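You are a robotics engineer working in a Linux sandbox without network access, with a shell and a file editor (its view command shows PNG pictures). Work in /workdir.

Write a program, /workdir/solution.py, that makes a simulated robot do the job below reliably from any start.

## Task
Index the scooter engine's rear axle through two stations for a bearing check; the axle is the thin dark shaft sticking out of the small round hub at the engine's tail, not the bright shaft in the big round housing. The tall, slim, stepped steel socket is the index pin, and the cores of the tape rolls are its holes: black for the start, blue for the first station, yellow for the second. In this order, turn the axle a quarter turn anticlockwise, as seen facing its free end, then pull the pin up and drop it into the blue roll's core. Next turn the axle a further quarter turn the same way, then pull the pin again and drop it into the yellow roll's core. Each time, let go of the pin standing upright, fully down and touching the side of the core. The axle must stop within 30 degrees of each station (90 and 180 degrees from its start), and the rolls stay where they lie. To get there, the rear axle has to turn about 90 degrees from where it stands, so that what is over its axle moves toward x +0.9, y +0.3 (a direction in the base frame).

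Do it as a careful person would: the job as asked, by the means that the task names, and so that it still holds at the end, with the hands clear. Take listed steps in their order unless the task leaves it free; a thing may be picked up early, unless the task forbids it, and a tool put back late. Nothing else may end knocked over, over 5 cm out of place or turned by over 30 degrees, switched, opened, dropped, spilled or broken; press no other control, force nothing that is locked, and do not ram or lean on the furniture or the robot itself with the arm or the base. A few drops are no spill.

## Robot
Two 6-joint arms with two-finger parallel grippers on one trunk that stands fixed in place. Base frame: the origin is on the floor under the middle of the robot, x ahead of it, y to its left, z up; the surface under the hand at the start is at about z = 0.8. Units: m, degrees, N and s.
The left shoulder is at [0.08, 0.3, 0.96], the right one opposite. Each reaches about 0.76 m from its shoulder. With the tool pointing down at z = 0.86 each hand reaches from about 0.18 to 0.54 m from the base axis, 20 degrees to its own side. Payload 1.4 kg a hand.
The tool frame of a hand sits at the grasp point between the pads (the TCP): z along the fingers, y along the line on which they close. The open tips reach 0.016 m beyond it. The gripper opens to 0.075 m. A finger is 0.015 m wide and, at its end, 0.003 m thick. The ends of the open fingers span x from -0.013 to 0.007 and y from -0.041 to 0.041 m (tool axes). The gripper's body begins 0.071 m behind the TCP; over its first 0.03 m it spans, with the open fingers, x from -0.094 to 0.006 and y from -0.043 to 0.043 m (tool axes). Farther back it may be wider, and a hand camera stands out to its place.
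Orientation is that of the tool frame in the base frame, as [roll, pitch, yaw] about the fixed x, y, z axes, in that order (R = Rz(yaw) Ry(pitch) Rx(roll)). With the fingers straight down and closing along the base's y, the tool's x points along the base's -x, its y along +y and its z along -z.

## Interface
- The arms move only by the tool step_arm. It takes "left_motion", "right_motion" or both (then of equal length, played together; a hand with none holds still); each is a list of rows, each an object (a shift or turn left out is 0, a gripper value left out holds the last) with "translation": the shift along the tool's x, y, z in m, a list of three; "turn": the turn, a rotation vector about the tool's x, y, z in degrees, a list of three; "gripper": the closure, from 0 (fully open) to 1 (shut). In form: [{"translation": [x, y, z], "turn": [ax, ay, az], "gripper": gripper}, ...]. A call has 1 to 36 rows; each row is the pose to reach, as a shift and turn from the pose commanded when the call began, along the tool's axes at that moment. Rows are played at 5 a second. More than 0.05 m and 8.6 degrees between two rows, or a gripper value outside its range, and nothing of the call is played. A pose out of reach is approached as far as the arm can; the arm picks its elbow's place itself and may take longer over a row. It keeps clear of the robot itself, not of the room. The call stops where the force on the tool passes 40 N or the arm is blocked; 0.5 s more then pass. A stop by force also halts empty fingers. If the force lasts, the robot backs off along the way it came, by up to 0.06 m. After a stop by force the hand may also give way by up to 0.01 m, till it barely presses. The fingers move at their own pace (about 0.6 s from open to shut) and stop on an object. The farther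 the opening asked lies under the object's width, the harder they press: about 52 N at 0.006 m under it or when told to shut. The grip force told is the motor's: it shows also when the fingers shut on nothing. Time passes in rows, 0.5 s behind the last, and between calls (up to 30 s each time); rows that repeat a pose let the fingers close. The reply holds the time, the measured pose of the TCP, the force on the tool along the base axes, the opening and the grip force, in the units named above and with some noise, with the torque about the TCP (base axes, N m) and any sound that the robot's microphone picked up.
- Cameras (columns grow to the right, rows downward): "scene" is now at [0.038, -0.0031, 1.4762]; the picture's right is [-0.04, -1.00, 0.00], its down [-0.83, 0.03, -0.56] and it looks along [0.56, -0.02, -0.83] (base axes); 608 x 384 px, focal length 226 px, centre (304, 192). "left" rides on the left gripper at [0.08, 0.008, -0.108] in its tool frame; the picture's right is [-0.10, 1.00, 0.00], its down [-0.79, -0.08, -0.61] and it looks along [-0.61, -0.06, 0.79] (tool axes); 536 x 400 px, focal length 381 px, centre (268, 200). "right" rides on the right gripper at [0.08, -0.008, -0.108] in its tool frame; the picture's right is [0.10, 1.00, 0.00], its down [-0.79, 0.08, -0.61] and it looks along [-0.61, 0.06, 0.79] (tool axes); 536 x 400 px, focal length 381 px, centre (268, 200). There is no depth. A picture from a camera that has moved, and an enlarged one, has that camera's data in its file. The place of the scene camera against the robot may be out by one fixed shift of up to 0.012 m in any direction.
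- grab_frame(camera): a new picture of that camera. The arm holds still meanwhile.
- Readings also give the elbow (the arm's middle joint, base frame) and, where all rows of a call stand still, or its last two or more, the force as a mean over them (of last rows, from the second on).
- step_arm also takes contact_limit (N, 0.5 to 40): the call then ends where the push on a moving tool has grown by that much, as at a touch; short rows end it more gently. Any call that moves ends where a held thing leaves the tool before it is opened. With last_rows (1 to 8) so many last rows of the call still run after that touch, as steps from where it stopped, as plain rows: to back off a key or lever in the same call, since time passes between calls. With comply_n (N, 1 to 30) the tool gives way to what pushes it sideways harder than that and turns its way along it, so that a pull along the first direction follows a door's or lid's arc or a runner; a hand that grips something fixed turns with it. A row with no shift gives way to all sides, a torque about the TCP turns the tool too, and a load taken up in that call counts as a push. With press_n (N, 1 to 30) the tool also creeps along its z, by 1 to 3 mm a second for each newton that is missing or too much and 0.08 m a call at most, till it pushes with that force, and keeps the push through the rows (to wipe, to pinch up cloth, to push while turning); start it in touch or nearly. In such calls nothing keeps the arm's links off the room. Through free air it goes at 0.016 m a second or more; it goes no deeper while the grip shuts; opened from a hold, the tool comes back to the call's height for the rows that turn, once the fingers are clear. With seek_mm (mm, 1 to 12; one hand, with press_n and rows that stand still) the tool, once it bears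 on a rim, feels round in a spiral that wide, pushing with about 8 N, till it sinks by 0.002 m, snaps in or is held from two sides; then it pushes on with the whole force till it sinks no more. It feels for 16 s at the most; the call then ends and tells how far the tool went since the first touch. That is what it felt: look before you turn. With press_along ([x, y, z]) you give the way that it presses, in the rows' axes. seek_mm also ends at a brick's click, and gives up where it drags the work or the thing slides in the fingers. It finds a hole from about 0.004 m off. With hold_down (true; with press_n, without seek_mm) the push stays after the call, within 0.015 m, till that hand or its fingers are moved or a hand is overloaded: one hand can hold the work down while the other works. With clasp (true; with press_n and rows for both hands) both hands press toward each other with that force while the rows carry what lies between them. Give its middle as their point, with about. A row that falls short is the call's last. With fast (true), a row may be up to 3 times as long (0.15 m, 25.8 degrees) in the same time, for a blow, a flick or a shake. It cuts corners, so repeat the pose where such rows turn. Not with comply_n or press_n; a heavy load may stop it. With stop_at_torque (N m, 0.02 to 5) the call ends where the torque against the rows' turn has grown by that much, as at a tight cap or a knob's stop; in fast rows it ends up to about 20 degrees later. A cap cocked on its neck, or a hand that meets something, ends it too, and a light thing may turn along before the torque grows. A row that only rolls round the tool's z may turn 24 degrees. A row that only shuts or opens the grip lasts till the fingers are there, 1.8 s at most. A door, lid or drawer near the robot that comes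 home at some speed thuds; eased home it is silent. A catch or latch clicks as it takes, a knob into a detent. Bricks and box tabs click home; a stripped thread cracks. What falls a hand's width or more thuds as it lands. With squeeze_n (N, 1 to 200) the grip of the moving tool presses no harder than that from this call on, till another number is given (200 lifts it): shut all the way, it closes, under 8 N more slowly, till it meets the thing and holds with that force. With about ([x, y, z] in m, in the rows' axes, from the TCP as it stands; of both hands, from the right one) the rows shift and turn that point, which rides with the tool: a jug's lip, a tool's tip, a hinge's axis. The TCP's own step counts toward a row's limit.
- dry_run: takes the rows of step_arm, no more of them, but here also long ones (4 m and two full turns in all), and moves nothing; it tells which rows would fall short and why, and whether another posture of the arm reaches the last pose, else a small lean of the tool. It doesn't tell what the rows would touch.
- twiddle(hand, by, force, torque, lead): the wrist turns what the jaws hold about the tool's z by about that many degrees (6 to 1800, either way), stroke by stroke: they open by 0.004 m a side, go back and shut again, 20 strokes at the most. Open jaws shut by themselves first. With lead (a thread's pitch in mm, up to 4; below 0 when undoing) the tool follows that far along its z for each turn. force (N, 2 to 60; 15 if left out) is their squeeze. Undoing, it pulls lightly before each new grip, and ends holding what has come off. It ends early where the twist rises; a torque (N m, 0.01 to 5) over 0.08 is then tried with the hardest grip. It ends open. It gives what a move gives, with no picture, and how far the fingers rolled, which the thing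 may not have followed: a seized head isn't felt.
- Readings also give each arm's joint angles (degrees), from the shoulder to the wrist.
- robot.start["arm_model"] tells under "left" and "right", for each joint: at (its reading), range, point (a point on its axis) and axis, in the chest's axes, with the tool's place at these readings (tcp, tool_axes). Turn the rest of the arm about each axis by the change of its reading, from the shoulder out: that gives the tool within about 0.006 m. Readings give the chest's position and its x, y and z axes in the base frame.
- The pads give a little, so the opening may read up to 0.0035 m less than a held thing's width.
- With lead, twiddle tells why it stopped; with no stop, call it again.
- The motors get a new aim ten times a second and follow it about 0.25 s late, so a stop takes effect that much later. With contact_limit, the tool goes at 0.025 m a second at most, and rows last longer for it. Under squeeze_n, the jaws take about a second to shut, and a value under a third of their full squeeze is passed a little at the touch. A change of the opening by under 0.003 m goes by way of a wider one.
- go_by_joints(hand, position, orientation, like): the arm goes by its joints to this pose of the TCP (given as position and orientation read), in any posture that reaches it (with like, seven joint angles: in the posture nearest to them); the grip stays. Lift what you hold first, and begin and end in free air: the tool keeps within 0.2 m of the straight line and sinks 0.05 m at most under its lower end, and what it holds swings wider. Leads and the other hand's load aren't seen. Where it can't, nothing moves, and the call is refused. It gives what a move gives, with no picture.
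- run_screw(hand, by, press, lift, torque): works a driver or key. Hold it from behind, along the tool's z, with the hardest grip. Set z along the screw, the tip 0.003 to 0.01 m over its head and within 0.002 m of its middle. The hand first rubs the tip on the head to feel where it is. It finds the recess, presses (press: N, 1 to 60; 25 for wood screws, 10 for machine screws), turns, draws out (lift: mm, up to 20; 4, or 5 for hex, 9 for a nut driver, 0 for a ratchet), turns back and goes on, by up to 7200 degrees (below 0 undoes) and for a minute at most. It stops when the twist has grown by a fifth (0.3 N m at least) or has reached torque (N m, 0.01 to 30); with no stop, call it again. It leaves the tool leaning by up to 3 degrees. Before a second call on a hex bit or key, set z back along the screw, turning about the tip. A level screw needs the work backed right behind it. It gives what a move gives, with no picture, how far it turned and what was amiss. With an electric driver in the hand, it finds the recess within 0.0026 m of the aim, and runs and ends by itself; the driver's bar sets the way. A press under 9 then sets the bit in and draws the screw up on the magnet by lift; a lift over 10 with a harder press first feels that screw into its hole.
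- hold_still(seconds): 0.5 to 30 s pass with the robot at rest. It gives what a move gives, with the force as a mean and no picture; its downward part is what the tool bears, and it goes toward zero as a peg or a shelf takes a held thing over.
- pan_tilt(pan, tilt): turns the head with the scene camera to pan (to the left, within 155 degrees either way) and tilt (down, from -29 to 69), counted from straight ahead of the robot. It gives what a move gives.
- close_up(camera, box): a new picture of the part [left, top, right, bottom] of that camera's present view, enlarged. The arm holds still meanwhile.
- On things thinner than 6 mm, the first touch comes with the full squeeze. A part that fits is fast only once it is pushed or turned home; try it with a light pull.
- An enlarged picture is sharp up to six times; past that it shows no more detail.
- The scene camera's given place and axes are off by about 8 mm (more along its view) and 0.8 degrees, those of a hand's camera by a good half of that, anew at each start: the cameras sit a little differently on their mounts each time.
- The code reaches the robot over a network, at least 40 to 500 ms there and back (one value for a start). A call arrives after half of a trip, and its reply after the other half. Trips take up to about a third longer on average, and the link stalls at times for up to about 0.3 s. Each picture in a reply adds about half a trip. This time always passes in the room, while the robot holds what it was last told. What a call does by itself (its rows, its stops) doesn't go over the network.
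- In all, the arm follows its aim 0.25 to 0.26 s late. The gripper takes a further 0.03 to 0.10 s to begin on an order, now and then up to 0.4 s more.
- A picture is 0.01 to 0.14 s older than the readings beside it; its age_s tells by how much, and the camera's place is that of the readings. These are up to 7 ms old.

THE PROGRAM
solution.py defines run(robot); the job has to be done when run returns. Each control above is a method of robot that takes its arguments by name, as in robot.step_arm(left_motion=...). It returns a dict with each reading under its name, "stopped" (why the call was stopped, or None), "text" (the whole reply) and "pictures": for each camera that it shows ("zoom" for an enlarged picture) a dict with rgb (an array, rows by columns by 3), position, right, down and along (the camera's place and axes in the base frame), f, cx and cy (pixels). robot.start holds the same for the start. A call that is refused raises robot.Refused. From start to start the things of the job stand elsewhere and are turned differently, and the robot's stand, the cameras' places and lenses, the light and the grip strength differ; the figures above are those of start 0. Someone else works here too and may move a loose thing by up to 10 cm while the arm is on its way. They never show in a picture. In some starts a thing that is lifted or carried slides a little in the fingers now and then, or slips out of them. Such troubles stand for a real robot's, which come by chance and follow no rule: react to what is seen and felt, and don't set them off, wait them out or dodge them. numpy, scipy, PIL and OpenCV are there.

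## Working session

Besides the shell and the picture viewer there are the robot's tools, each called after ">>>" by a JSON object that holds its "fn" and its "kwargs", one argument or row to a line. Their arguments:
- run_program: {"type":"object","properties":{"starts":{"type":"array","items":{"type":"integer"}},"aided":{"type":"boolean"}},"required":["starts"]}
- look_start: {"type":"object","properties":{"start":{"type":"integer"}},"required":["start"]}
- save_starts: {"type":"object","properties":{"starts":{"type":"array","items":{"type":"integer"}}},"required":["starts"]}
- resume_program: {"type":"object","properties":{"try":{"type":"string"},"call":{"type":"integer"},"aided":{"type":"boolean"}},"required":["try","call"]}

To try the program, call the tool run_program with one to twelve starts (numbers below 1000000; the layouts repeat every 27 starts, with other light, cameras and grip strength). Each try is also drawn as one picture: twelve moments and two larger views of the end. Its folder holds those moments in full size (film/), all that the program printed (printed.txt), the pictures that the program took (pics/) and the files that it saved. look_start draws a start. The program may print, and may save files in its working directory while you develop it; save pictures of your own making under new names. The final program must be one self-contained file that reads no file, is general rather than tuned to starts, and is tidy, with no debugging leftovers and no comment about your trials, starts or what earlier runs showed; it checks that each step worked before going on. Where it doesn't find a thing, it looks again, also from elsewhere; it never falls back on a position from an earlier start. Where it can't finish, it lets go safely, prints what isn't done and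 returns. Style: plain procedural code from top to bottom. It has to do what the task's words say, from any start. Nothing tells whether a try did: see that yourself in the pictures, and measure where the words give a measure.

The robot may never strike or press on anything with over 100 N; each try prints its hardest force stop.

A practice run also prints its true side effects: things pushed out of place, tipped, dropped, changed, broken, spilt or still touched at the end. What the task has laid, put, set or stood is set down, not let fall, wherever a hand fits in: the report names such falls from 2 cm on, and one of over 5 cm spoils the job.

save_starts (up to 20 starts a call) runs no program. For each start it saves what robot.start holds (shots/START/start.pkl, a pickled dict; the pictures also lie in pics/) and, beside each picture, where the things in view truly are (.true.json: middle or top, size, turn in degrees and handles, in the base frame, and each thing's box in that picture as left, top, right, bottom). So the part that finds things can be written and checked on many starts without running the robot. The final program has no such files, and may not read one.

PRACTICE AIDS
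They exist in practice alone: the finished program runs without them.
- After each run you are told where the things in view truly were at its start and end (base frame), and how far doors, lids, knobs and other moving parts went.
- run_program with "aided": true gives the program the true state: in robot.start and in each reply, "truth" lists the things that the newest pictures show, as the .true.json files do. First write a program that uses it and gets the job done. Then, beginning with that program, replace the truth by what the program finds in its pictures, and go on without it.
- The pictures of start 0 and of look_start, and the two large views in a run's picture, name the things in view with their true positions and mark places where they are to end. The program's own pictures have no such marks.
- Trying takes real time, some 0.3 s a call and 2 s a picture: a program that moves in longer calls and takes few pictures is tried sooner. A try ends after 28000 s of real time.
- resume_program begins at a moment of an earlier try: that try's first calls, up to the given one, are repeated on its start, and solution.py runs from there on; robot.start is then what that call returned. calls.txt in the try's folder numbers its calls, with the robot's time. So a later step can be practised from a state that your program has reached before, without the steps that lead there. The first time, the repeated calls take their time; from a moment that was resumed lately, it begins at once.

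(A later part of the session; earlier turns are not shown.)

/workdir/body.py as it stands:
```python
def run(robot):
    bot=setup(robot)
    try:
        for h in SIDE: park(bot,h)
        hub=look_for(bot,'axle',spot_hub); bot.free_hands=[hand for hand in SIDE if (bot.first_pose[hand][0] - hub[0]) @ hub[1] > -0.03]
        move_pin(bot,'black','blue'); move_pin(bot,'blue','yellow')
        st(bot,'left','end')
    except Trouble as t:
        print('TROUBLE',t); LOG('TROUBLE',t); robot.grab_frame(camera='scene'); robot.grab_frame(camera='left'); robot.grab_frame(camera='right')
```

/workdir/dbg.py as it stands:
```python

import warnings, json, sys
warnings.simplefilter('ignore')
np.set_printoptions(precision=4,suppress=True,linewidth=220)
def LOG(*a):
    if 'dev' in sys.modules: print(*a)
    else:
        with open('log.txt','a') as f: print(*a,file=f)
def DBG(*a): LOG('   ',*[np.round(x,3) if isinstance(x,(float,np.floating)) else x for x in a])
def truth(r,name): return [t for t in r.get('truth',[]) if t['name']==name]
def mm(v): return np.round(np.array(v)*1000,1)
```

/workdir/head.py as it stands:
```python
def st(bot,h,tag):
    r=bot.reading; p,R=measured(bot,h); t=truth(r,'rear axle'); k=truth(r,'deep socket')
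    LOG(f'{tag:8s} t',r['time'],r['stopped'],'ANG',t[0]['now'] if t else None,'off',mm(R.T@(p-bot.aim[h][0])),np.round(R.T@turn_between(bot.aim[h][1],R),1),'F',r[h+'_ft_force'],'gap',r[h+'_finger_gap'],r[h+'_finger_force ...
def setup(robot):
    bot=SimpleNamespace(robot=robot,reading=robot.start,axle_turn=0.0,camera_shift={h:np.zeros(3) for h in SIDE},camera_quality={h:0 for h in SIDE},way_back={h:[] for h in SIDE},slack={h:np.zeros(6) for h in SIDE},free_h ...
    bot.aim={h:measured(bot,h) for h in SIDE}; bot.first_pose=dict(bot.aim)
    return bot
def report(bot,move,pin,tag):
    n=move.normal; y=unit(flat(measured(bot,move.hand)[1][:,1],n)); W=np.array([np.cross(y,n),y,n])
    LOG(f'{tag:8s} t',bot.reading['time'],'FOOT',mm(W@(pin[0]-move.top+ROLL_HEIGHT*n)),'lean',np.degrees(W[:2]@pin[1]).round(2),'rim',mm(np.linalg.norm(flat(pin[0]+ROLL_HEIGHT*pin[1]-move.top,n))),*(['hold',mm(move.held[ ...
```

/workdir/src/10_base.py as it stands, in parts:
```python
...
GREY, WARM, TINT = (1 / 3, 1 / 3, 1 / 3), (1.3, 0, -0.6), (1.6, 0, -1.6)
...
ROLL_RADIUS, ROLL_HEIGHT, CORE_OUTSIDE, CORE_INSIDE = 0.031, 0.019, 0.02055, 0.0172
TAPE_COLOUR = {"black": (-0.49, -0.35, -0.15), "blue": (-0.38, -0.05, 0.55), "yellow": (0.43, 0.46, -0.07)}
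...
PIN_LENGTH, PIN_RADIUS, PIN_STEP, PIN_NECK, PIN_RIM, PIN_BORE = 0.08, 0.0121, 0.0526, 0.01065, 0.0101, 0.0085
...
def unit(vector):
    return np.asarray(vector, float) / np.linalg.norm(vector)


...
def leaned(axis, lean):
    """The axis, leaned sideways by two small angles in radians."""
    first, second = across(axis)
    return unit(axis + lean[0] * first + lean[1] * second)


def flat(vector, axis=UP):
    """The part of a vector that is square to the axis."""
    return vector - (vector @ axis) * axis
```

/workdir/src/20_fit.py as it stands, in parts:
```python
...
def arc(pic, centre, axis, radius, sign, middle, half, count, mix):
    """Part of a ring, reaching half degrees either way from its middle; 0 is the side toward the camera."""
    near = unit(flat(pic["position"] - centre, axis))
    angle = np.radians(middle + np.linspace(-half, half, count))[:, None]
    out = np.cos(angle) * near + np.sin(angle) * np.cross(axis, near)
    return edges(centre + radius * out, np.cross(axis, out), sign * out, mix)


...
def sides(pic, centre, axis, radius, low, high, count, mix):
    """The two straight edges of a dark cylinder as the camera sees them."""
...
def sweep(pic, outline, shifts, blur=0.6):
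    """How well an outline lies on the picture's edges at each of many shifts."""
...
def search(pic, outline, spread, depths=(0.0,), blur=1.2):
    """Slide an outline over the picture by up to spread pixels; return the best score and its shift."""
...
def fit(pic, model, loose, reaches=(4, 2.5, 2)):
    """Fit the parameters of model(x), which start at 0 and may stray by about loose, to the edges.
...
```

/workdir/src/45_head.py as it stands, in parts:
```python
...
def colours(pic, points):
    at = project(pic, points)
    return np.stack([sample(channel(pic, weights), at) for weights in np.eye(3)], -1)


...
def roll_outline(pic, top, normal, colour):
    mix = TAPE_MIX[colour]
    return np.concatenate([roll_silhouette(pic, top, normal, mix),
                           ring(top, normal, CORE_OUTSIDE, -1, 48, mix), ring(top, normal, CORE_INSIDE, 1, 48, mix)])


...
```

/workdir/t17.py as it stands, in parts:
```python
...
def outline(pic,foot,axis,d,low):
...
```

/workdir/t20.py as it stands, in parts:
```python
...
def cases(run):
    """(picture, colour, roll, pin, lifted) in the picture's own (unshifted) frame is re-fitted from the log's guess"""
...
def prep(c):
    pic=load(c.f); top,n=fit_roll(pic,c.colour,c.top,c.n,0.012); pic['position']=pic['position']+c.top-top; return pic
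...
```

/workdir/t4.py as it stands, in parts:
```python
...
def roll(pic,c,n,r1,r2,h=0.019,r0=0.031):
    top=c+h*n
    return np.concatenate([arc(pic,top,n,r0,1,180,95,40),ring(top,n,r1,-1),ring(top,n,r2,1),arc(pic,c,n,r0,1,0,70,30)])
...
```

View /workdir/my/a.png

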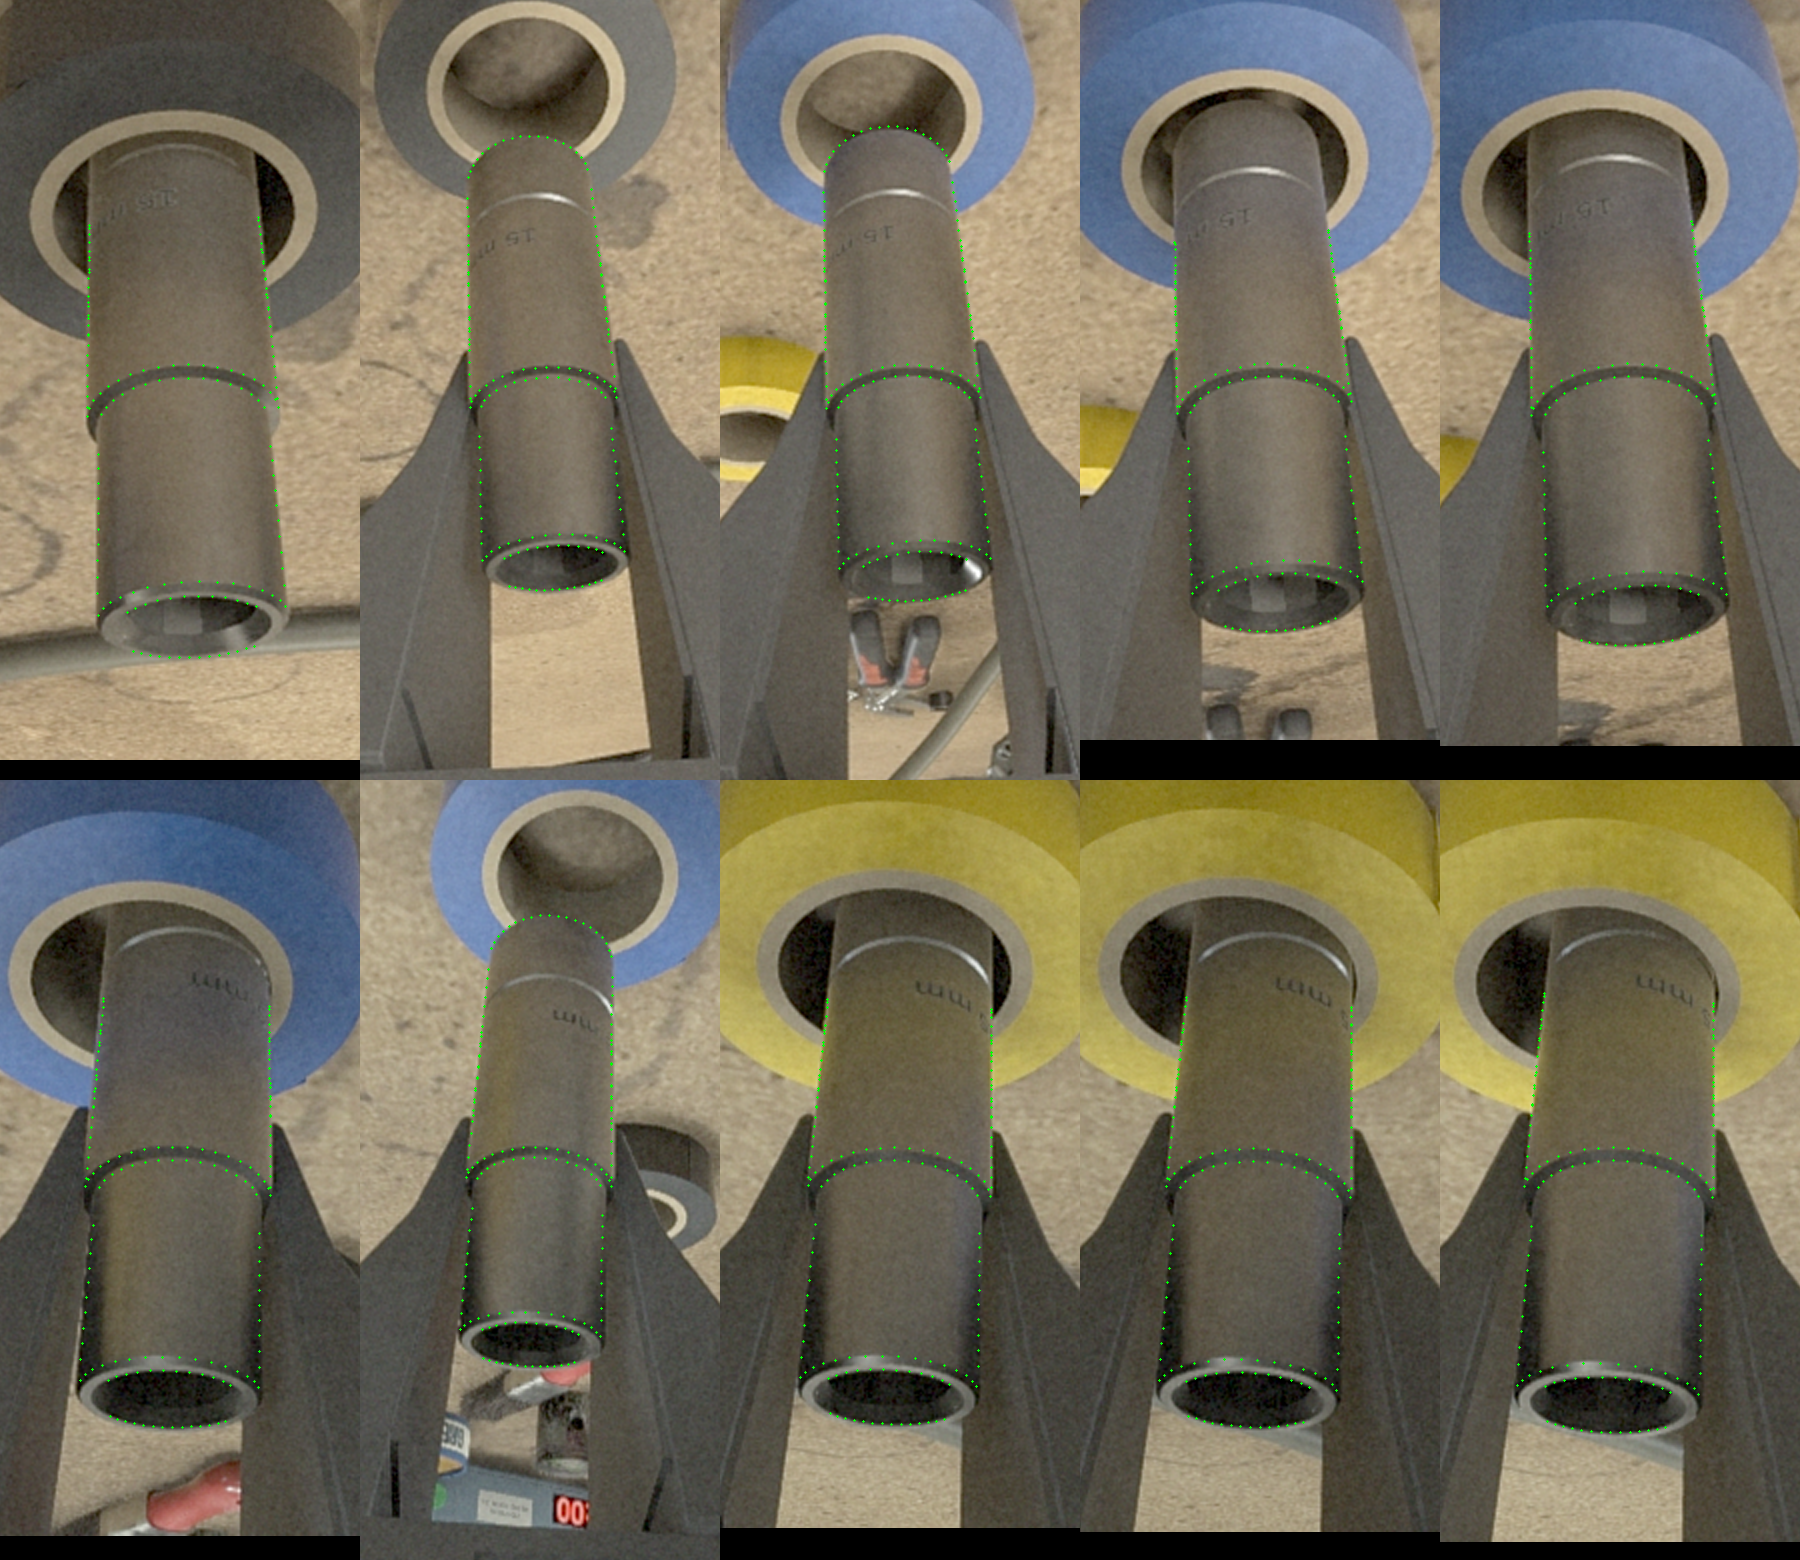

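```bash
cd /workdir && cat > src/60_pin.py <<'E'
# ---------------------------------------------------------------------------------- seeing the pin and the rolls

def fit_roll(pic, colour, top, normal, spread):
    """The middle of a roll's top and its upward direction in a hand's picture; None if not seen."""
    pixels = int(spread * pic["f"] / np.linalg.norm(top - pic["position"])) + 2
    depths = np.linspace(-1, 1, 9) * min(spread, 0.03)
    score, shift = search(pic, roll_outline(pic, top, normal, colour), pixels, depths, 1.5)
    x, quality = fit(pic, lambda x: roll_outline(pic, top + shift + x[:3], leaned(normal, x[3:]), colour),
                     [0.005] * 3 + [0.05] * 2, (6, 3, 2))
    top, normal = top + shift + x[:3], leaned(normal, x[3:])
    tape, core = (np.median(colours(pic, arc(pic, top, normal, radius, 1, 0, 130, 24, GREY)[:, 0]), axis=0) for radius in (0.026, 0.019))
    seen = min(TAPE_COLOUR, key=lambda name: abs((tape - core - TAPE_COLOUR[name]) @ TINT))
    DBG('roll', colour, score, quality, mm(top), np.degrees(normal[:2]).round(1), 'tape', (tape - core).round(2), seen)
    return (top, normal) if score > 0.3 and quality > 0.4 and seen == colour else None


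def pin_outline(pic, foot, axis):
    """The pin's edges above the roll. Its side mirrors the bench, while its step and its top mirror the grey ceiling."""
    top = foot + PIN_LENGTH * axis
    return np.concatenate([sides(pic, foot, axis, PIN_RADIUS, ROLL_HEIGHT, PIN_STEP - 0.004, 16, WARM),
                           sides(pic, foot, axis, PIN_RADIUS, ROLL_HEIGHT, PIN_STEP - 0.012, 8, np.negative(TINT)),
                           arc(pic, foot + PIN_STEP * axis, axis, PIN_RADIUS, 1, 0, 80, 20, TINT),
                           arc(pic, foot + (PIN_STEP + 0.0009) * axis, axis, PIN_NECK, -1, 0, 70, 16, TINT),
                           arc(pic, top - 0.0007 * axis, axis, PIN_NECK, 1, 0, 75, 12, TINT),
                           arc(pic, top, axis, PIN_BORE, 1, 0, 65, 14, GREY),
                           arc(pic, top, axis, PIN_RIM, 1, 180, 45, 14, WARM)])


def standing_outline(pic, foot, axis):
    return np.concatenate([pin_outline(pic, foot, axis), sides(pic, foot, axis, PIN_NECK, PIN_STEP + 0.004, PIN_LENGTH - 0.003, 12, WARM)])


def lifted_outline(pic, foot, axis):
    return np.concatenate([pin_outline(pic, foot, axis), sides(pic, foot, axis, PIN_RADIUS, 0.002, ROLL_HEIGHT, 8, WARM),
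                           arc(pic, foot + 0.0005 * axis, axis, PIN_RADIUS, 1, 0, 75, 20, WARM)])


def fit_pin(pic, outline, foot, axis, way, low, high):
    """The foot and axis of a pin that may be shifted from low to high along one way, and a little to the side."""
    side = unit(np.cross(axis, pic["position"] - foot))
    along, aside = np.meshgrid(np.arange(low, high, 0.0004), np.arange(-0.0064, 0.0065, 0.0004))
    shifts = along.reshape(-1, 1) * way + aside.reshape(-1, 1) * side
    scores = sweep(pic, outline(pic, foot, axis), shifts, 1.5)
    foot = foot + shifts[scores.argmax()]

    def pin(x):
        return foot + x[0] * way + (x[1] - PIN_STEP * x[2]) * side, unit(axis + x[2] * side)

    x, quality = fit(pic, lambda x: outline(pic, *pin(x)), [0.002, 0.002, 0.02], (5, 3, 2))
    DBG('pin', outline.__name__, scores.max(), quality, mm(pin(x)[0]), np.degrees(pin(x)[1][:2]).round(1))
    return pin(x) if scores.max() > 0.17 and quality > 0.3 else None


E
cat > t21.py <<'E'
from t20 import *
import dev
for run in ('016_start0','016_start4'):
  for k,c in enumerate(cases(run)):
    sys.stdout=open(os.devnull,'w'); pic=prep(c); sys.stdout=sys.__stdout__
    near=unit(flat(pic['position']-c.top,c.n))
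    print(k,c.kind,c.colour,end=' ')
    if c.kind=='standing': fit_pin(pic,standing_outline,c.top-ROLL_HEIGHT*c.n,c.n,near,-0.0064,0.0065)
    else:
        p=fit_pin(pic,lifted_outline if c.lifted else pin_outline,c.foot,c.axis,c.axis,-0.03,0.006)
        if c.lifted and (c.foot-c.top)@c.n>0.012: print('      false:',end=''); fit_pin(pic,standing_outline,c.top-ROLL_HEIGHT*c.n,c.n,near,-0.0064,0.0065)
E
python3 t21.py
```

```text
0 standing black     pin standing_outline 0.485 0.716 [455.5  46.7 800.3] [-1.8 -0.8]
1 standing black     pin standing_outline 0.472 0.527 [453.6  46.  800.6] [-1.9 -0.9]
2 held black     pin lifted_outline 0.39 0.65 [454.4  44.7 841.3] [-1.1 -1.4]
      false:    pin standing_outline 0.25 0.27 [458.3  45.6 801.8] [-3.4 -2.9]
3 held blue     pin lifted_outline 0.245 0.519 [347.2 -40.2 838.8] [-3.4  0.4]
      false:    pin standing_outline 0.216 0.236 [353.8 -47.6 802.3] [-2.5 -0.2]
4 held blue     pin lifted_outline 0.249 0.531 [348.6 -43.1 830.6] [-2.4  0.3]
5 held blue     pin lifted_outline 0.26 0.544 [351.5 -42.8 822.4] [-2.9 -0.5]
6 held blue     pin pin_outline 0.31 0.516 [350.4 -41.  816.3] [-2.6 -0.4]
7 held blue     pin pin_outline 0.29 0.476 [351.9 -39.4 808.6] [-2.6 -0.8]
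0 standing black     pin standing_outline 0.503 0.689 [448.5 -44.9 798.8] [ 1.4 -2.7]
1 standing black     pin standing_outline 0.536 0.608 [448.2 -46.4 799.4] [ 1.8 -2.7]
2 held black     pin lifted_outline 0.408 0.656 [450.8 -46.5 839.9] [ 1.8 -1.4]
      false:    pin standing_outline 0.282 0.297 [451.7 -44.3 800.3] [ 1.2 -1.8]
3 held blue     pin lifted_outline 0.405 0.638 [ 350.3 -145.5  833.6] [ 2.4 -3.1]
      false:    pin standing_outline 0.177 0.284 [ 355.6 -139.6  799.4] [ 1.3 -2.3]
4 held blue     pin lifted_outline 0.391 0.644 [ 351.3 -145.4  827.5] [ 1.4 -3.4]
5 held blue     pin lifted_outline 0.331 0.55 [ 350.3 -143.   817.1] [ 1.4 -3.5]
6 held blue     pin pin_outline 0.4 0.532 [ 348.3 -142.5  810.3] [ 1.9 -3. ]
7 held blue     pin pin_outline 0.411 0.532 [ 350.  -142.1  802.4] [ 2.2 -3.1]
8 held blue     pin pin_outline 0.378 0.484 [ 347.6 -141.9  802.8] [ 2.2 -2.9]
9 held blue     pin pin_outline 0.406 0.581 [ 348.7 -138.4  801.3] [ 2.2 -3. ]
10 held blue     pin pin_outline 0.413 0.581 [ 349.1 -138.9  799.8] [ 1.9 -3.1]
11 held blue     pin pin_outline 0.408 0.589 [ 348.8 -138.1  798.6] [ 2.1 -3. ]
12 held blue     pin pin_outline 0.419 0.605 [ 348.9 -137.9  798.4] [ 1.9 -2.9]
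13 standing blue     pin standing_outline 0.5 0.595 [ 349.6 -138.3  799.6] [ 1.7 -2.8]
14 standing blue     pin standing_outline 0.426 0.568 [ 348.9 -137.9  799.3] [ 1.8 -2.8]
15 standing blue     pin standing_outline 0.401 0.655 [ 349.5 -138.6  798.8] [ 1.5 -2.7]
16 standing blue     pin standing_outline 0.484 0.561 [ 349.2 -139.5  799.1] [ 1.7 -2.9]
17 held blue     pin lifted_outline 0.407 0.619 [ 353.5 -147.2  839.9] [ 2.1 -1.8]
      false:    pin standing_outline 0.22 0.304 [ 355.6 -145.   799.5] [ 0.5 -1.2]
18 held yellow     pin lifted_outline 0.375 0.631 [ 374.  -254.4  835.4] [ 0.  -4.1]
      false:    pin standing_outline 0.373 0.311 [ 374.5 -253.2  798.8] [-1.1 -2.4]
19 held yellow     pin lifted_outline 0.424 0.519 [ 373.1 -253.9  827.4] [ 0.2 -3.5]
20 held yellow     pin lifted_outline 0.39 0.575 [ 377.8 -251.6  822.7] [-1.  -2.8]
21 held yellow     pin lifted_outline 0.329 0.612 [ 378.6 -251.4  815.6] [-1.1 -3. ]
22 held yellow     pin pin_outline 0.457 0.621 [ 376.3 -249.2  808.3] [ 0.8 -3.1]
23 held yellow     pin pin_outline 0.429 0.556 [ 377.5 -250.7  802.7] [ 0.1 -3.3]
24 held yellow     pin pin_outline 0.442 0.548 [ 377.1 -246.5  800.3] [ 0.4 -3.4]
25 held yellow     pin pin_outline 0.423 0.556 [ 376.1 -246.9  801. ] [ 0.6 -3.2]
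26 held yellow     pin pin_outline 0.403 0.5 [ 375.2 -246.6  798.8] [ 0.6 -3.1]
27 held yellow     pin pin_outline 0.403 0.468 [ 374.6 -246.8  798.9] [ 0.7 -2.7]
28 standing yellow     pin standing_outline 0.54 0.615 [ 378.  -245.8  798.6] [ 1.  -2.6]
29 standing yellow     pin standing_outline 0.472 0.622 [ 378.6 -245.1  798.8] [-0.  -2.9]
```

```bash
cd /workdir && ls && wc -l src/*.py dbg.py head.py body.py && cat src/10_base.py src/20_fit.py
```

```text
bak
body.py
build.sh
dbg.py
dev.py
head.py
kin.py
lg.sh
lib0.py
main.py
mont.py
my
pics
plan.py
runs
shots
solution.py
src
start0
t1.py
t10.py
t11.py
t12.py
t13.py
t14.py
t15.py
t16.py
t17.py
t18.py
t19.py
t2.py
t20.py
t21.py
t3.py
t4.py
t5.py
t6.py
t7.py
t8.py
t9.py
tab.py
vis0.py
   86 src/10_base.py
  149 src/20_fit.py
  111 src/30_arm.py
   59 src/35_travel.py
   70 src/40_cam.py
  102 src/45_head.py
   46 src/50_hub.py
  110 src/55_axle.py
   53 src/60_pin.py
  210 src/65_move.py
   11 dbg.py
   10 head.py
    9 body.py
 1026 total
"""Index a scooter engine's rear axle through two stations, moving the index pin from roll to roll.

The arms are soft and their readings are a few millimetres and degrees off, so the head camera only
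says roughly where things are. Each hand then fits a 3-D outline of the thing to its own camera's
picture and moves relative to that. Units: metres, degrees, seconds.
"""
from types import SimpleNamespace

import cv2
import numpy as np
from scipy import ndimage
from scipy.optimize import least_squares
from scipy.spatial.transform import Rotation

UP = np.array([0.0, 0.0, 1.0])
BENCH = 0.8
GREY, WARM, TINT = (1 / 3, 1 / 3, 1 / 3), (1.3, 0, -0.6), (1.6, 0, -1.6)

# The robot.
SIDE = {"left": 1, "right": -1}
UPPER_ARM, FOREARM, ELBOW_OFFSET, WRIST, TOOL_LENGTH, TOOL_OFFSET = 0.264, 0.245, 0.06, 0.074, 0.1663, 0.044
ELBOW_STRAIGHT = np.degrees(np.arctan2(ELBOW_OFFSET, FOREARM))
JOINT_LOW = np.array([-145, -85, ELBOW_STRAIGHT + 6, -86, 5, -115])
JOINT_HIGH = np.array([145, 115, 172, 86, 175, 115])
DEAD_BAND = np.array([0.2, 0.55, 0.4, 0.4, 0.2, 0.2])
FOLDED = np.array([-8.0, 95.0, 80.0, 90.0, 0.0])
OPENING = 0.075
HEAD_VIEWS = ((0, 48), (-25, 45), (25, 45), (0, 62), (0, 35))
FINGER_OUTLINE = np.array([[-24.2, 0, -8.0], [-5.6, 0, 15.4], [5.2, 0, 15.7],
                           [8.2, 1.1, 12.0], [8.2, 5.9, -14.2], [8.2, 16.4, -39.2]]) / 1000

# The engine's tail: rings on the hub's face as (radius, +1 if brighter outside), and the axle.
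HUB_RINGS = ((0.0282, 1), (0.0318, -1), (0.0473, 1), (0.0505, -1))
HUB_RADIUS, HUB_DEPTH = 0.054, 0.025
AXLE_LENGTH, AXLE_RADIUS, AXLE_DIMPLE, AXLE_HEIGHT = 0.0315, 0.008, 0.0027, 0.109
AXLE_TOP_MOVES = np.array([0.9, 0.3, 0.0])
STROKE, AXLE_TOLERANCE = 30, 10
SPLINES, SPLINE_END, SPLINE_RADII = 18, 0.007, (0.0088, 0.0091, 0.0094)

# The tape rolls. For each: its log colour against the bench, and a mix of colours in which it is dark.
ROLL_RADIUS, ROLL_HEIGHT, CORE_OUTSIDE, CORE_INSIDE = 0.031, 0.019, 0.02055, 0.0172
TAPE_COLOUR = {"black": (-0.49, -0.35, -0.15), "blue": (-0.38, -0.05, 0.55), "yellow": (0.43, 0.46, -0.07)}
TAPE_MIX = {"black": (1.2, 0, -0.4), "blue": (1.2, 0, -0.4), "yellow": (0, -0.5, 1.2)}

# The pin.
PIN_LENGTH, PIN_RADIUS, PIN_STEP, PIN_NECK, PIN_RIM, PIN_BORE = 0.08, 0.0121, 0.0526, 0.01065, 0.0101, 0.0085
PIN_GRIP, PIN_LEAN, CARRY_HEIGHT, CORE_PLAY = 0.053, 0.008, 0.04, CORE_INSIDE - PIN_RADIUS


class Trouble(Exception):
    """A step cannot be finished."""


# ---------------------------------------------------------------------------------- geometry

def unit(vector):
    return np.asarray(vector, float) / np.linalg.norm(vector)


def turned(vector):
    """Rotation matrix of a rotation vector in degrees."""
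    return Rotation.from_rotvec(vector, degrees=True).as_matrix()


def turn_between(first, second):
    """Rotation vector in degrees that takes the axes first to the axes second."""
    return Rotation.from_matrix(second @ first.T).as_rotvec(degrees=True)


def across(axis):
    """Two unit vectors that are square to the axis and to each other."""
    first = unit(np.cross(axis, UP if abs(axis[2]) < 0.8 else [1.0, 0, 0]))
    return first, np.cross(axis, first)


def leaned(axis, lean):
    """The axis, leaned sideways by two small angles in radians."""
    first, second = across(axis)
    return unit(axis + lean[0] * first + lean[1] * second)


def flat(vector, axis=UP):
    """The part of a vector that is square to the axis."""
    return vector - (vector @ axis) * axis


# ---------------------------------------------------------------------------------- fitting outlines
# An outline is an array of edge samples. Each has its place, its direction, the way to its bright
# side, and the mix of colours in which that side is the bright one.

def project(pic, points):
    offset = points - pic["position"]
    depth = offset @ pic["along"]
    return np.stack([pic["cx"] + pic["f"] * (offset @ pic["right"]) / depth,
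                     pic["cy"] + pic["f"] * (offset @ pic["down"]) / depth], -1)


def edges(points, directions, bright, mix):
    return np.stack(np.broadcast_arrays(points, directions, bright, mix), 1)


def ring(centre, axis, radius, sign, count, mix):
    first, second = across(axis)
    angle = np.arange(count)[:, None] * 2 * np.pi / count
    out = np.cos(angle) * first + np.sin(angle) * second
    return edges(centre + radius * out, np.cross(axis, out), sign * out, mix)


def arc(pic, centre, axis, radius, sign, middle, half, count, mix):
    """Part of a ring, reaching half degrees either way from its middle; 0 is the side toward the camera."""
    near = unit(flat(pic["position"] - centre, axis))
    angle = np.radians(middle + np.linspace(-half, half, count))[:, None]
    out = np.cos(angle) * near + np.sin(angle) * np.cross(axis, near)
    return edges(centre + radius * out, np.cross(axis, out), sign * out, mix)


def segment(start, end, bright, count, mix):
    return edges(start + (np.arange(count)[:, None] + 0.5) / count * (end - start), unit(end - start), bright, mix)


def sides(pic, centre, axis, radius, low, high, count, mix):
    """The two straight edges of a dark cylinder as the camera sees them."""
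    sight = flat(pic["position"] - centre, axis)
    share = radius / np.linalg.norm(sight)
    parts = []
    for side in (-1, 1):
        out = share * unit(sight) + side * np.sqrt(1 - share ** 2) * np.cross(axis, unit(sight))
        parts.append(segment(centre + radius * out + low * axis, centre + radius * out + high * axis, out, count, mix))
    return np.concatenate(parts)


def shifted(outline, shift):
    """An outline moved by a shift, or copies of it moved by each of several."""
    return outline + shift[..., None, None, :] * [[1], [0], [0], [0]]


def in_picture(pic, outline):
    """The pixels of an outline, and its normals toward the bright side."""
    points, direction, bright, _ = np.moveaxis(outline, -2, 0)
    at = project(pic, points)
    along = project(pic, points + 1e-4 * direction) - at
    normal = along[..., ::-1] * [1, -1] / np.linalg.norm(along, axis=-1, keepdims=True)
    return at, normal * np.sign((normal * (project(pic, points + 1e-4 * bright) - at)).sum(-1, keepdims=True))


def channel(pic, mix):
    """A mix of the colours on a log scale, so that edges count alike in any light."""
    if "log" not in pic:
        pic["log"] = np.log(cv2.GaussianBlur(pic["rgb"].astype(np.float32), (0, 0), 0.8) + 12)
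    return pic["log"] @ np.float32(mix)


def by_colour(pic, outline):
    """Each image that an outline needs, with the samples that show in it."""
    return [(channel(pic, mix), (outline[:, 3] == mix).all(1)) for mix in np.unique(outline[:, 3], axis=0)]


def sample(image, at):
    return ndimage.map_coordinates(image, [at[..., 1] - 0.5, at[..., 0] - 0.5], order=1, mode="nearest")


def edge_directions(image, blur):
    """The image's gradient, cut to about unit length wherever there is a clear edge."""
    down, right = np.gradient(cv2.GaussianBlur(image, (0, 0), blur))
    size = np.hypot(right, down) + 0.03
    return right / size, down / size


def sweep(pic, outline, shifts, blur=0.6):
    """How well an outline lies on the picture's edges at each of many shifts."""
    scores = np.zeros(len(shifts))
    for image, part in by_colour(pic, outline):
        at, normal = in_picture(pic, shifted(outline[part], shifts))
        right, down = (np.pad(each[1:-1, 1:-1], 1) for each in edge_directions(image, blur))
        scores += (sample(right, at) * normal[..., 0] + sample(down, at) * normal[..., 1]).sum(1)
    return scores / len(outline)


def search(pic, outline, spread, depths=(0.0,), blur=1.2):
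    """Slide an outline over the picture by up to spread pixels; return the best score and its shift."""
    size = 2 * spread + 1
    layers = [(*(np.pad(each, size) for each in edge_directions(image, blur)), part) for image, part in by_colour(pic, outline)]
    middle = outline[:, 0].mean(0)
    best_score, best_shift = -1.0, np.zeros(3)
    for depth in depths:
        shift = depth * unit(middle - pic["position"])
        at, normal = in_picture(pic, shifted(outline, shift))
        votes = np.zeros((size, size), np.float32)
        for right, down, part in layers:
            for (u, v), (nu, nv) in zip(np.floor(at[part]).astype(int) + size - spread, normal[part]):
                if 0 <= u <= right.shape[1] - size and 0 <= v <= right.shape[0] - size:
                    votes += nu * right[v:v + size, u:u + size] + nv * down[v:v + size, u:u + size]
        v, u = np.unravel_index(votes.argmax(), votes.shape)
        if votes[v, u] / len(at) > best_score:
            pixel = (middle + shift - pic["position"]) @ pic["along"] / pic["f"]
            best_score = votes[v, u] / len(at)
            best_shift = shift + pixel * ((u - spread) * pic["right"] + (v - spread) * pic["down"])
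    return best_score, best_shift


def snap(pic, outline, reach):
    """For each sample the steepest rising edge within reach pixels, its normal, and whether there is one."""
    at, normal = in_picture(pic, outline)
    steps = np.arange(-reach - 0.5, reach + 0.6, 0.25)
    profile = np.zeros((len(at), len(steps)))
    for image, part in by_colour(pic, outline):
        profile[part] = sample(image, at[part, None] + steps[:, None] * normal[part, None])
    slope = profile[:, 4:] - profile[:, :-4]
    peak = slope.argmax(1)
    inner = np.clip(peak, 2, slope.shape[1] - 3)
    low, top, high = (slope[np.arange(len(at)), inner + k] for k in (-2, 0, 2))
    fine = 0.25 * np.clip((high - low) / np.maximum(2 * top - low - high, 1e-6), -1, 1)
    inside = ((at > 2) & (at < np.array(pic["rgb"].shape[1::-1]) - 2)).all(1)
    return at + (steps[2:-2][inner] + fine)[:, None] * normal, normal, inside & (peak == inner) & (top > 0.03)


def fit(pic, model, loose, reaches=(4, 2.5, 2)):
    """Fit the parameters of model(x), which start at 0 and may stray by about loose, to the edges.

    Returns them with the share of the outline that lies on an edge.
    """
    loose = np.array(loose, float)
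    x = np.zeros(len(loose))
    for reach in reaches:
        edge, normal, found = snap(pic, model(x * loose), reach)

        def misfit(x):
            off = ((project(pic, model(x * loose)[:, 0]) - edge) * normal).sum(1)[found] / (0.25 * reach)
            return np.r_[np.sign(off) * np.sqrt(np.log1p(off ** 2)), 0.5 * x]

        result = least_squares(misfit, x, ftol=1e-4)
        x = result.x
    return x * loose, (np.abs(result.fun[:found.sum()]) < 1.3).sum() / len(found)
```

```bash
cd /workdir && cat src/30_arm.py src/35_travel.py src/40_cam.py
```

```text
# ---------------------------------------------------------------------------------- the arms
# A pose is (place, axes) of a tool. Joint angles are six numbers, from the shoulder to the wrist.

def shoulder(hand):
    return np.array([0.06, 0.3 * SIDE[hand], 0.9602])


def links(hand, q):
    """The shoulder, elbow and two wrist points, the last wrist joint's axis, and the tool's pose."""
    side = SIDE[hand]
    axes = turned([0, 0, -side * q[0]])
    points = [shoulder(hand) + 0.02 * axes[:, 0]]
    for angle, link in zip(q[1:4], ([0, 0, UPPER_ARM], [-ELBOW_OFFSET, 0, FOREARM], [0, 0, WRIST])):
        axes = axes @ turned([0, angle, 0])
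        points.append(points[-1] + axes @ link)
    tool = axes @ turned([-side * (q[4] - 90), 0, 0]) @ turned([0, 0, -side * q[5]])
    return points, -axes[:, 0], (points[-1] + tool @ [TOOL_OFFSET, 0, TOOL_LENGTH], tool)


def pose_of(hand, q):
    return links(hand, q)[2]


def joints_for(hand, pose):
    """The joint angles of a pose with the elbow up. Beyond reach, those of the arm at full stretch."""
    place, axes = pose
    side = SIDE[hand]
    reach = place - axes @ [TOOL_OFFSET, 0, TOOL_LENGTH] - shoulder(hand)
    out = unit(flat(reach))
    hinge = np.cross(UP, out)
    last = unit(flat(axes[:, 2], hinge))
    wrist = reach - 0.02 * out - WRIST * last
    forearm = np.hypot(FOREARM, ELBOW_OFFSET)
    stretch = (wrist @ wrist - UPPER_ARM ** 2 - forearm ** 2) / (2 * UPPER_ARM * forearm)
    bend = max(np.arccos(np.clip(stretch, -1, 1)), np.radians(JOINT_LOW[2] - ELBOW_STRAIGHT))
    lift = np.arctan2(wrist @ out, wrist[2]) - np.arctan2(forearm * np.sin(bend), UPPER_ARM + forearm * np.cos(bend))
    elbow = bend + np.radians(ELBOW_STRAIGHT)
    pitch = (np.arctan2(last @ out, last[2]) - lift - elbow + np.pi) % (2 * np.pi) - np.pi
    unrolled = np.cross(hinge, last)
    roll = np.arctan2(axes[:, 0] @ np.cross(axes[:, 2], unrolled), axes[:, 0] @ unrolled)
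    return np.degrees([-side * np.arctan2(out[1], out[0]), lift, elbow, pitch,
                       np.pi / 2 + side * np.arcsin(axes[:, 2] @ hinge), -side * roll])


def measured(bot, hand):
    axes = Rotation.from_euler("xyz", bot.reading[hand + "_orientation"], degrees=True).as_matrix()
    return np.array(bot.reading[hand + "_position"], float), axes


def finger_gap(bot, hand):
    return bot.reading[hand + "_finger_gap"]


def play(bot, hand, poses, closures=None, **options):
    """Move through poses, one a row. Returns False if the arm was stopped or fell short."""
    for first in range(0, len(poses), 36):
        place, axes = bot.aim[hand]
        rows = [{"translation": (axes.T @ (to - place)).tolist(), "turn": (axes.T @ turn_between(axes, to_axes)).tolist()}
                for to, to_axes in poses[first:first + 36]]
        for row, closure in zip(rows, [] if closures is None else closures[first:]):
            row["gripper"] = float(closure)
        bot.reading = bot.robot.step_arm(**{hand + "_motion": rows}, **options)
        for change in np.diff([joints_for(hand, pose) for pose in [bot.aim[hand]] + poses[first:first + 36]], axis=0):
            bot.slack[hand] = np.clip(bot.slack[hand] + change, -DEAD_BAND, DEAD_BAND)
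        if bot.reading["stopped"] or "out of reach" in bot.reading["text"]:
            LOG('STOP', bot.reading["stopped"], [l for l in bot.reading["text"].split("\n") if 'reach' in l])
            bot.aim[hand], bot.slack[hand] = measured(bot, hand), np.zeros(6)
            return False
        bot.aim[hand] = poses[first + len(rows) - 1]
    return True


def straight(start, end, step=0.02, turn=5.0):
    """Poses on the straight line from start to end."""
    shift, swing = end[0] - start[0], turn_between(start[1], end[1])
    count = int(max(np.linalg.norm(shift) / step, np.linalg.norm(swing) / turn)) + 1
    return [(start[0] + shift * share, turned(swing * share) @ start[1]) for share in np.arange(1, count + 1) / count]


def set_fingers(bot, hand, *gaps, **options):
    """Bring the fingers to each of these openings in turn."""
    return play(bot, hand, [bot.aim[hand]] * len(gaps), [1 - gap / OPENING for gap in gaps], **options)


def nudge(bot, hand, target, step=0.01):
    """One move toward a target reading. Each joint that has to move is led across its friction."""
    now = joints_for(hand, measured(bot, hand))
    wanted = joints_for(hand, target) - now
    across_friction = 0.85 * (np.sign(wanted) * DEAD_BAND - bot.slack[hand]) * (np.abs(wanted) > 0.06)
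    lead = np.clip(joints_for(hand, bot.aim[hand]) - now + across_friction, -4 * DEAD_BAND, 4 * DEAD_BAND)
    ok = play(bot, hand, straight(bot.aim[hand], pose_of(hand, np.clip(now + wanted + lead, JOINT_LOW, JOINT_HIGH)), step))
    LOG('        nudge', wanted.round(2), 'lead', lead.round(2), 'left', (now + wanted - joints_for(hand, measured(bot, hand))).round(2), mm(target[0] - measured(bot, hand)[0]))
    return ok


def settle(bot, hand, target, tolerance=0.001, tries=6, step=0.01):
    """Bring the reading to the target pose. Returns False if the arm was stopped."""
    for _ in range(tries):
        place, axes = measured(bot, hand)
        if np.linalg.norm(target[0] - place) < tolerance and np.linalg.norm(turn_between(axes, target[1])) < 700 * tolerance:
            break
        if not nudge(bot, hand, target, step):
            return False
    return True


def slacken(bot, hand):
    """Aim at where the tool is, so that the arm stops pushing."""
    return play(bot, hand, straight(bot.aim[hand], measured(bot, hand)))


def pointing_down(azimuth, tilt):
    """Tool axes with the fingers down and tilted outward, for an arm that points to this azimuth."""
    return turned(azimuth * UP) @ turned([0, 180 - tilt, 0])


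def azimuth_of(hand, point):
    out = point - shoulder(hand)
    return np.degrees(np.arctan2(out[1], out[0]))


def room(hand, poses):
    """How much room the joints have at these poses, and the arm over the bench; in degrees of the elbow."""
    angles = np.array([joints_for(hand, pose) for pose in poses])
    short = max(np.linalg.norm(pose_of(hand, q)[0] - pose[0]) for q, pose in zip(angles, poses))
    height = min(point[2] for q in angles for point in links(hand, q)[0]) - BENCH
    to_stops = np.minimum(angles - JOINT_LOW, JOINT_HIGH - angles) * [1, 1, 1, 2, 2, 3]
    return min(to_stops.min(), 700 * (height - 0.045)) - 1000 * short


def by_joints(hand, start, end):
    """Poses on the way that turns all joints evenly from start to end."""
    first, last = joints_for(hand, start), joints_for(hand, end)
    for count in range(2, 200):
        poses = [pose_of(hand, q) for q in np.linspace(first, last, count)]
        if all(len(straight(one, other, 0.035, 7)) == 1 for one, other in zip(poses, poses[1:])):
            break
    return poses[1:]


def folded(hand, pose):
    """The arm drawn back and up, in the upright plane that it has at this pose."""
    return pose_of(hand, np.r_[joints_for(hand, pose)[0], FOLDED])


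def travel(bot, hand, *poses):
    """Go through free air, past these poses."""
    way = [row for start, end in zip((bot.aim[hand],) + poses, poses) for row in by_joints(hand, start, end)]
    if not play(bot, hand, way):
        raise Trouble(f"the {hand} arm was stopped on its way")


def park(bot, hand):
    """Draw an arm back to where it hides nothing from the head camera."""
    if np.linalg.norm(bot.aim[hand][0] - folded(hand, bot.first_pose[hand])[0]) > 0.08:
        travel(bot, hand, folded(hand, bot.aim[hand]), folded(hand, bot.first_pose[hand]))


def reach_out(bot, hand, pose):
    travel(bot, hand, folded(hand, pose), pose)


def withdraw(bot, hand):
    """Take a hand out of its work by the way noted for it, and park the arm."""
    for pose in bot.way_back[hand]:
        play(bot, hand, straight(bot.aim[hand], pose))
    bot.way_back[hand] = []
    park(bot, hand)


# ---------------------------------------------------------------------------------- the hand cameras

def hand_picture(bot, hand, around=None, radius=0.0):
    """A picture of a hand camera, with its place corrected; enlarged to a ball of space if one is given."""
    if around is None:
        pic = dict(bot.robot.grab_frame(camera=hand)["pictures"][hand])
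    else:
        pic = enlarged(bot, hand, hand_view(bot, hand), around, radius)
    pic["position"] = pic["position"] - measured(bot, hand)[1] @ bot.camera_shift[hand]
    return pic


def hand_view(bot, hand):
    """Where a hand camera is now, without taking a picture."""
    first = bot.robot.start["pictures"][hand]
    (place, axes), (first_place, first_axes) = measured(bot, hand), bot.first_pose[hand]
    swing = axes @ first_axes.T
    return dict(first, position=place + swing @ (first["position"] - first_place) - axes @ bot.camera_shift[hand],
                **{name: swing @ first[name] for name in ("right", "down", "along")})


def enlarged(bot, camera, view, around, radius):
    """A close-up that just holds a ball of space."""
    size = np.array(view["rgb"].shape[1::-1])
    share = 2 * radius * view["f"] / ((around - view["position"]) @ view["along"]) / size[1]
    half = np.clip(share, 1 / 6, 1) * size / 2
    middle = np.clip(project(view, around), half, size - half)
    box = np.r_[middle - half, middle + half].round().astype(int).tolist()
    return dict(bot.robot.close_up(camera=camera, box=box)["pictures"]["zoom"])


def finger_outline(pose, gap):
    place, axes = pose
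    parts = []
    for side in (-1, 1):
        corners = place + ((FINGER_OUTLINE + [0, gap / 2, 0]) * [1, side, 1]) @ axes.T
        outward = side * axes[:, 1]
        for k, (bright, count) in enumerate(((-outward, 12), (-outward, 4), (axes[:, 2], 2), (outward, 10), (outward, 10))):
            parts.append(segment(corners[k], corners[k + 1], bright, count, WARM))
    return np.concatenate(parts)


def fit_fingers(pic, pose):
    """How far the open fingers appear from where they should (tool axes), and how well they fit."""
    place, axes = pose
    _, shift = search(pic, finger_outline(pose, OPENING), 30, np.arange(-0.02, 0.0201, 0.002))
    x, quality = fit(pic, lambda x: finger_outline((place + shift + x[:3], turned(x[3:]) @ axes), OPENING),
                     [0.005] * 3 + [0.3] * 3)
    return axes.T @ (shift + x[:3]), quality


def calibrate(bot, hand):
    """Find how a hand camera sits on its mount, from where its own open fingers appear."""
    over_bench = -25 * SIDE[hand]
    for tilt in (None, 0, -10, 10):
        if bot.camera_quality[hand] > 0.8:
            return
        if tilt is None:
            pic, pose = bot.robot.start["pictures"][hand], bot.first_pose[hand]
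        else:
            place = shoulder(hand) + turned(over_bench * UP) @ [0.27 + 0.003 * tilt, 0, 0]
            reach_out(bot, hand, (place, pointing_down(over_bench, tilt)))
            pic, pose = bot.robot.grab_frame(camera=hand)["pictures"][hand], measured(bot, hand)
            park(bot, hand)
        shift, quality = fit_fingers(pic, pose)
        DBG('calib', hand, tilt, mm(shift), quality)
        if quality > bot.camera_quality[hand]:
            bot.camera_shift[hand], bot.camera_quality[hand] = shift, quality
```

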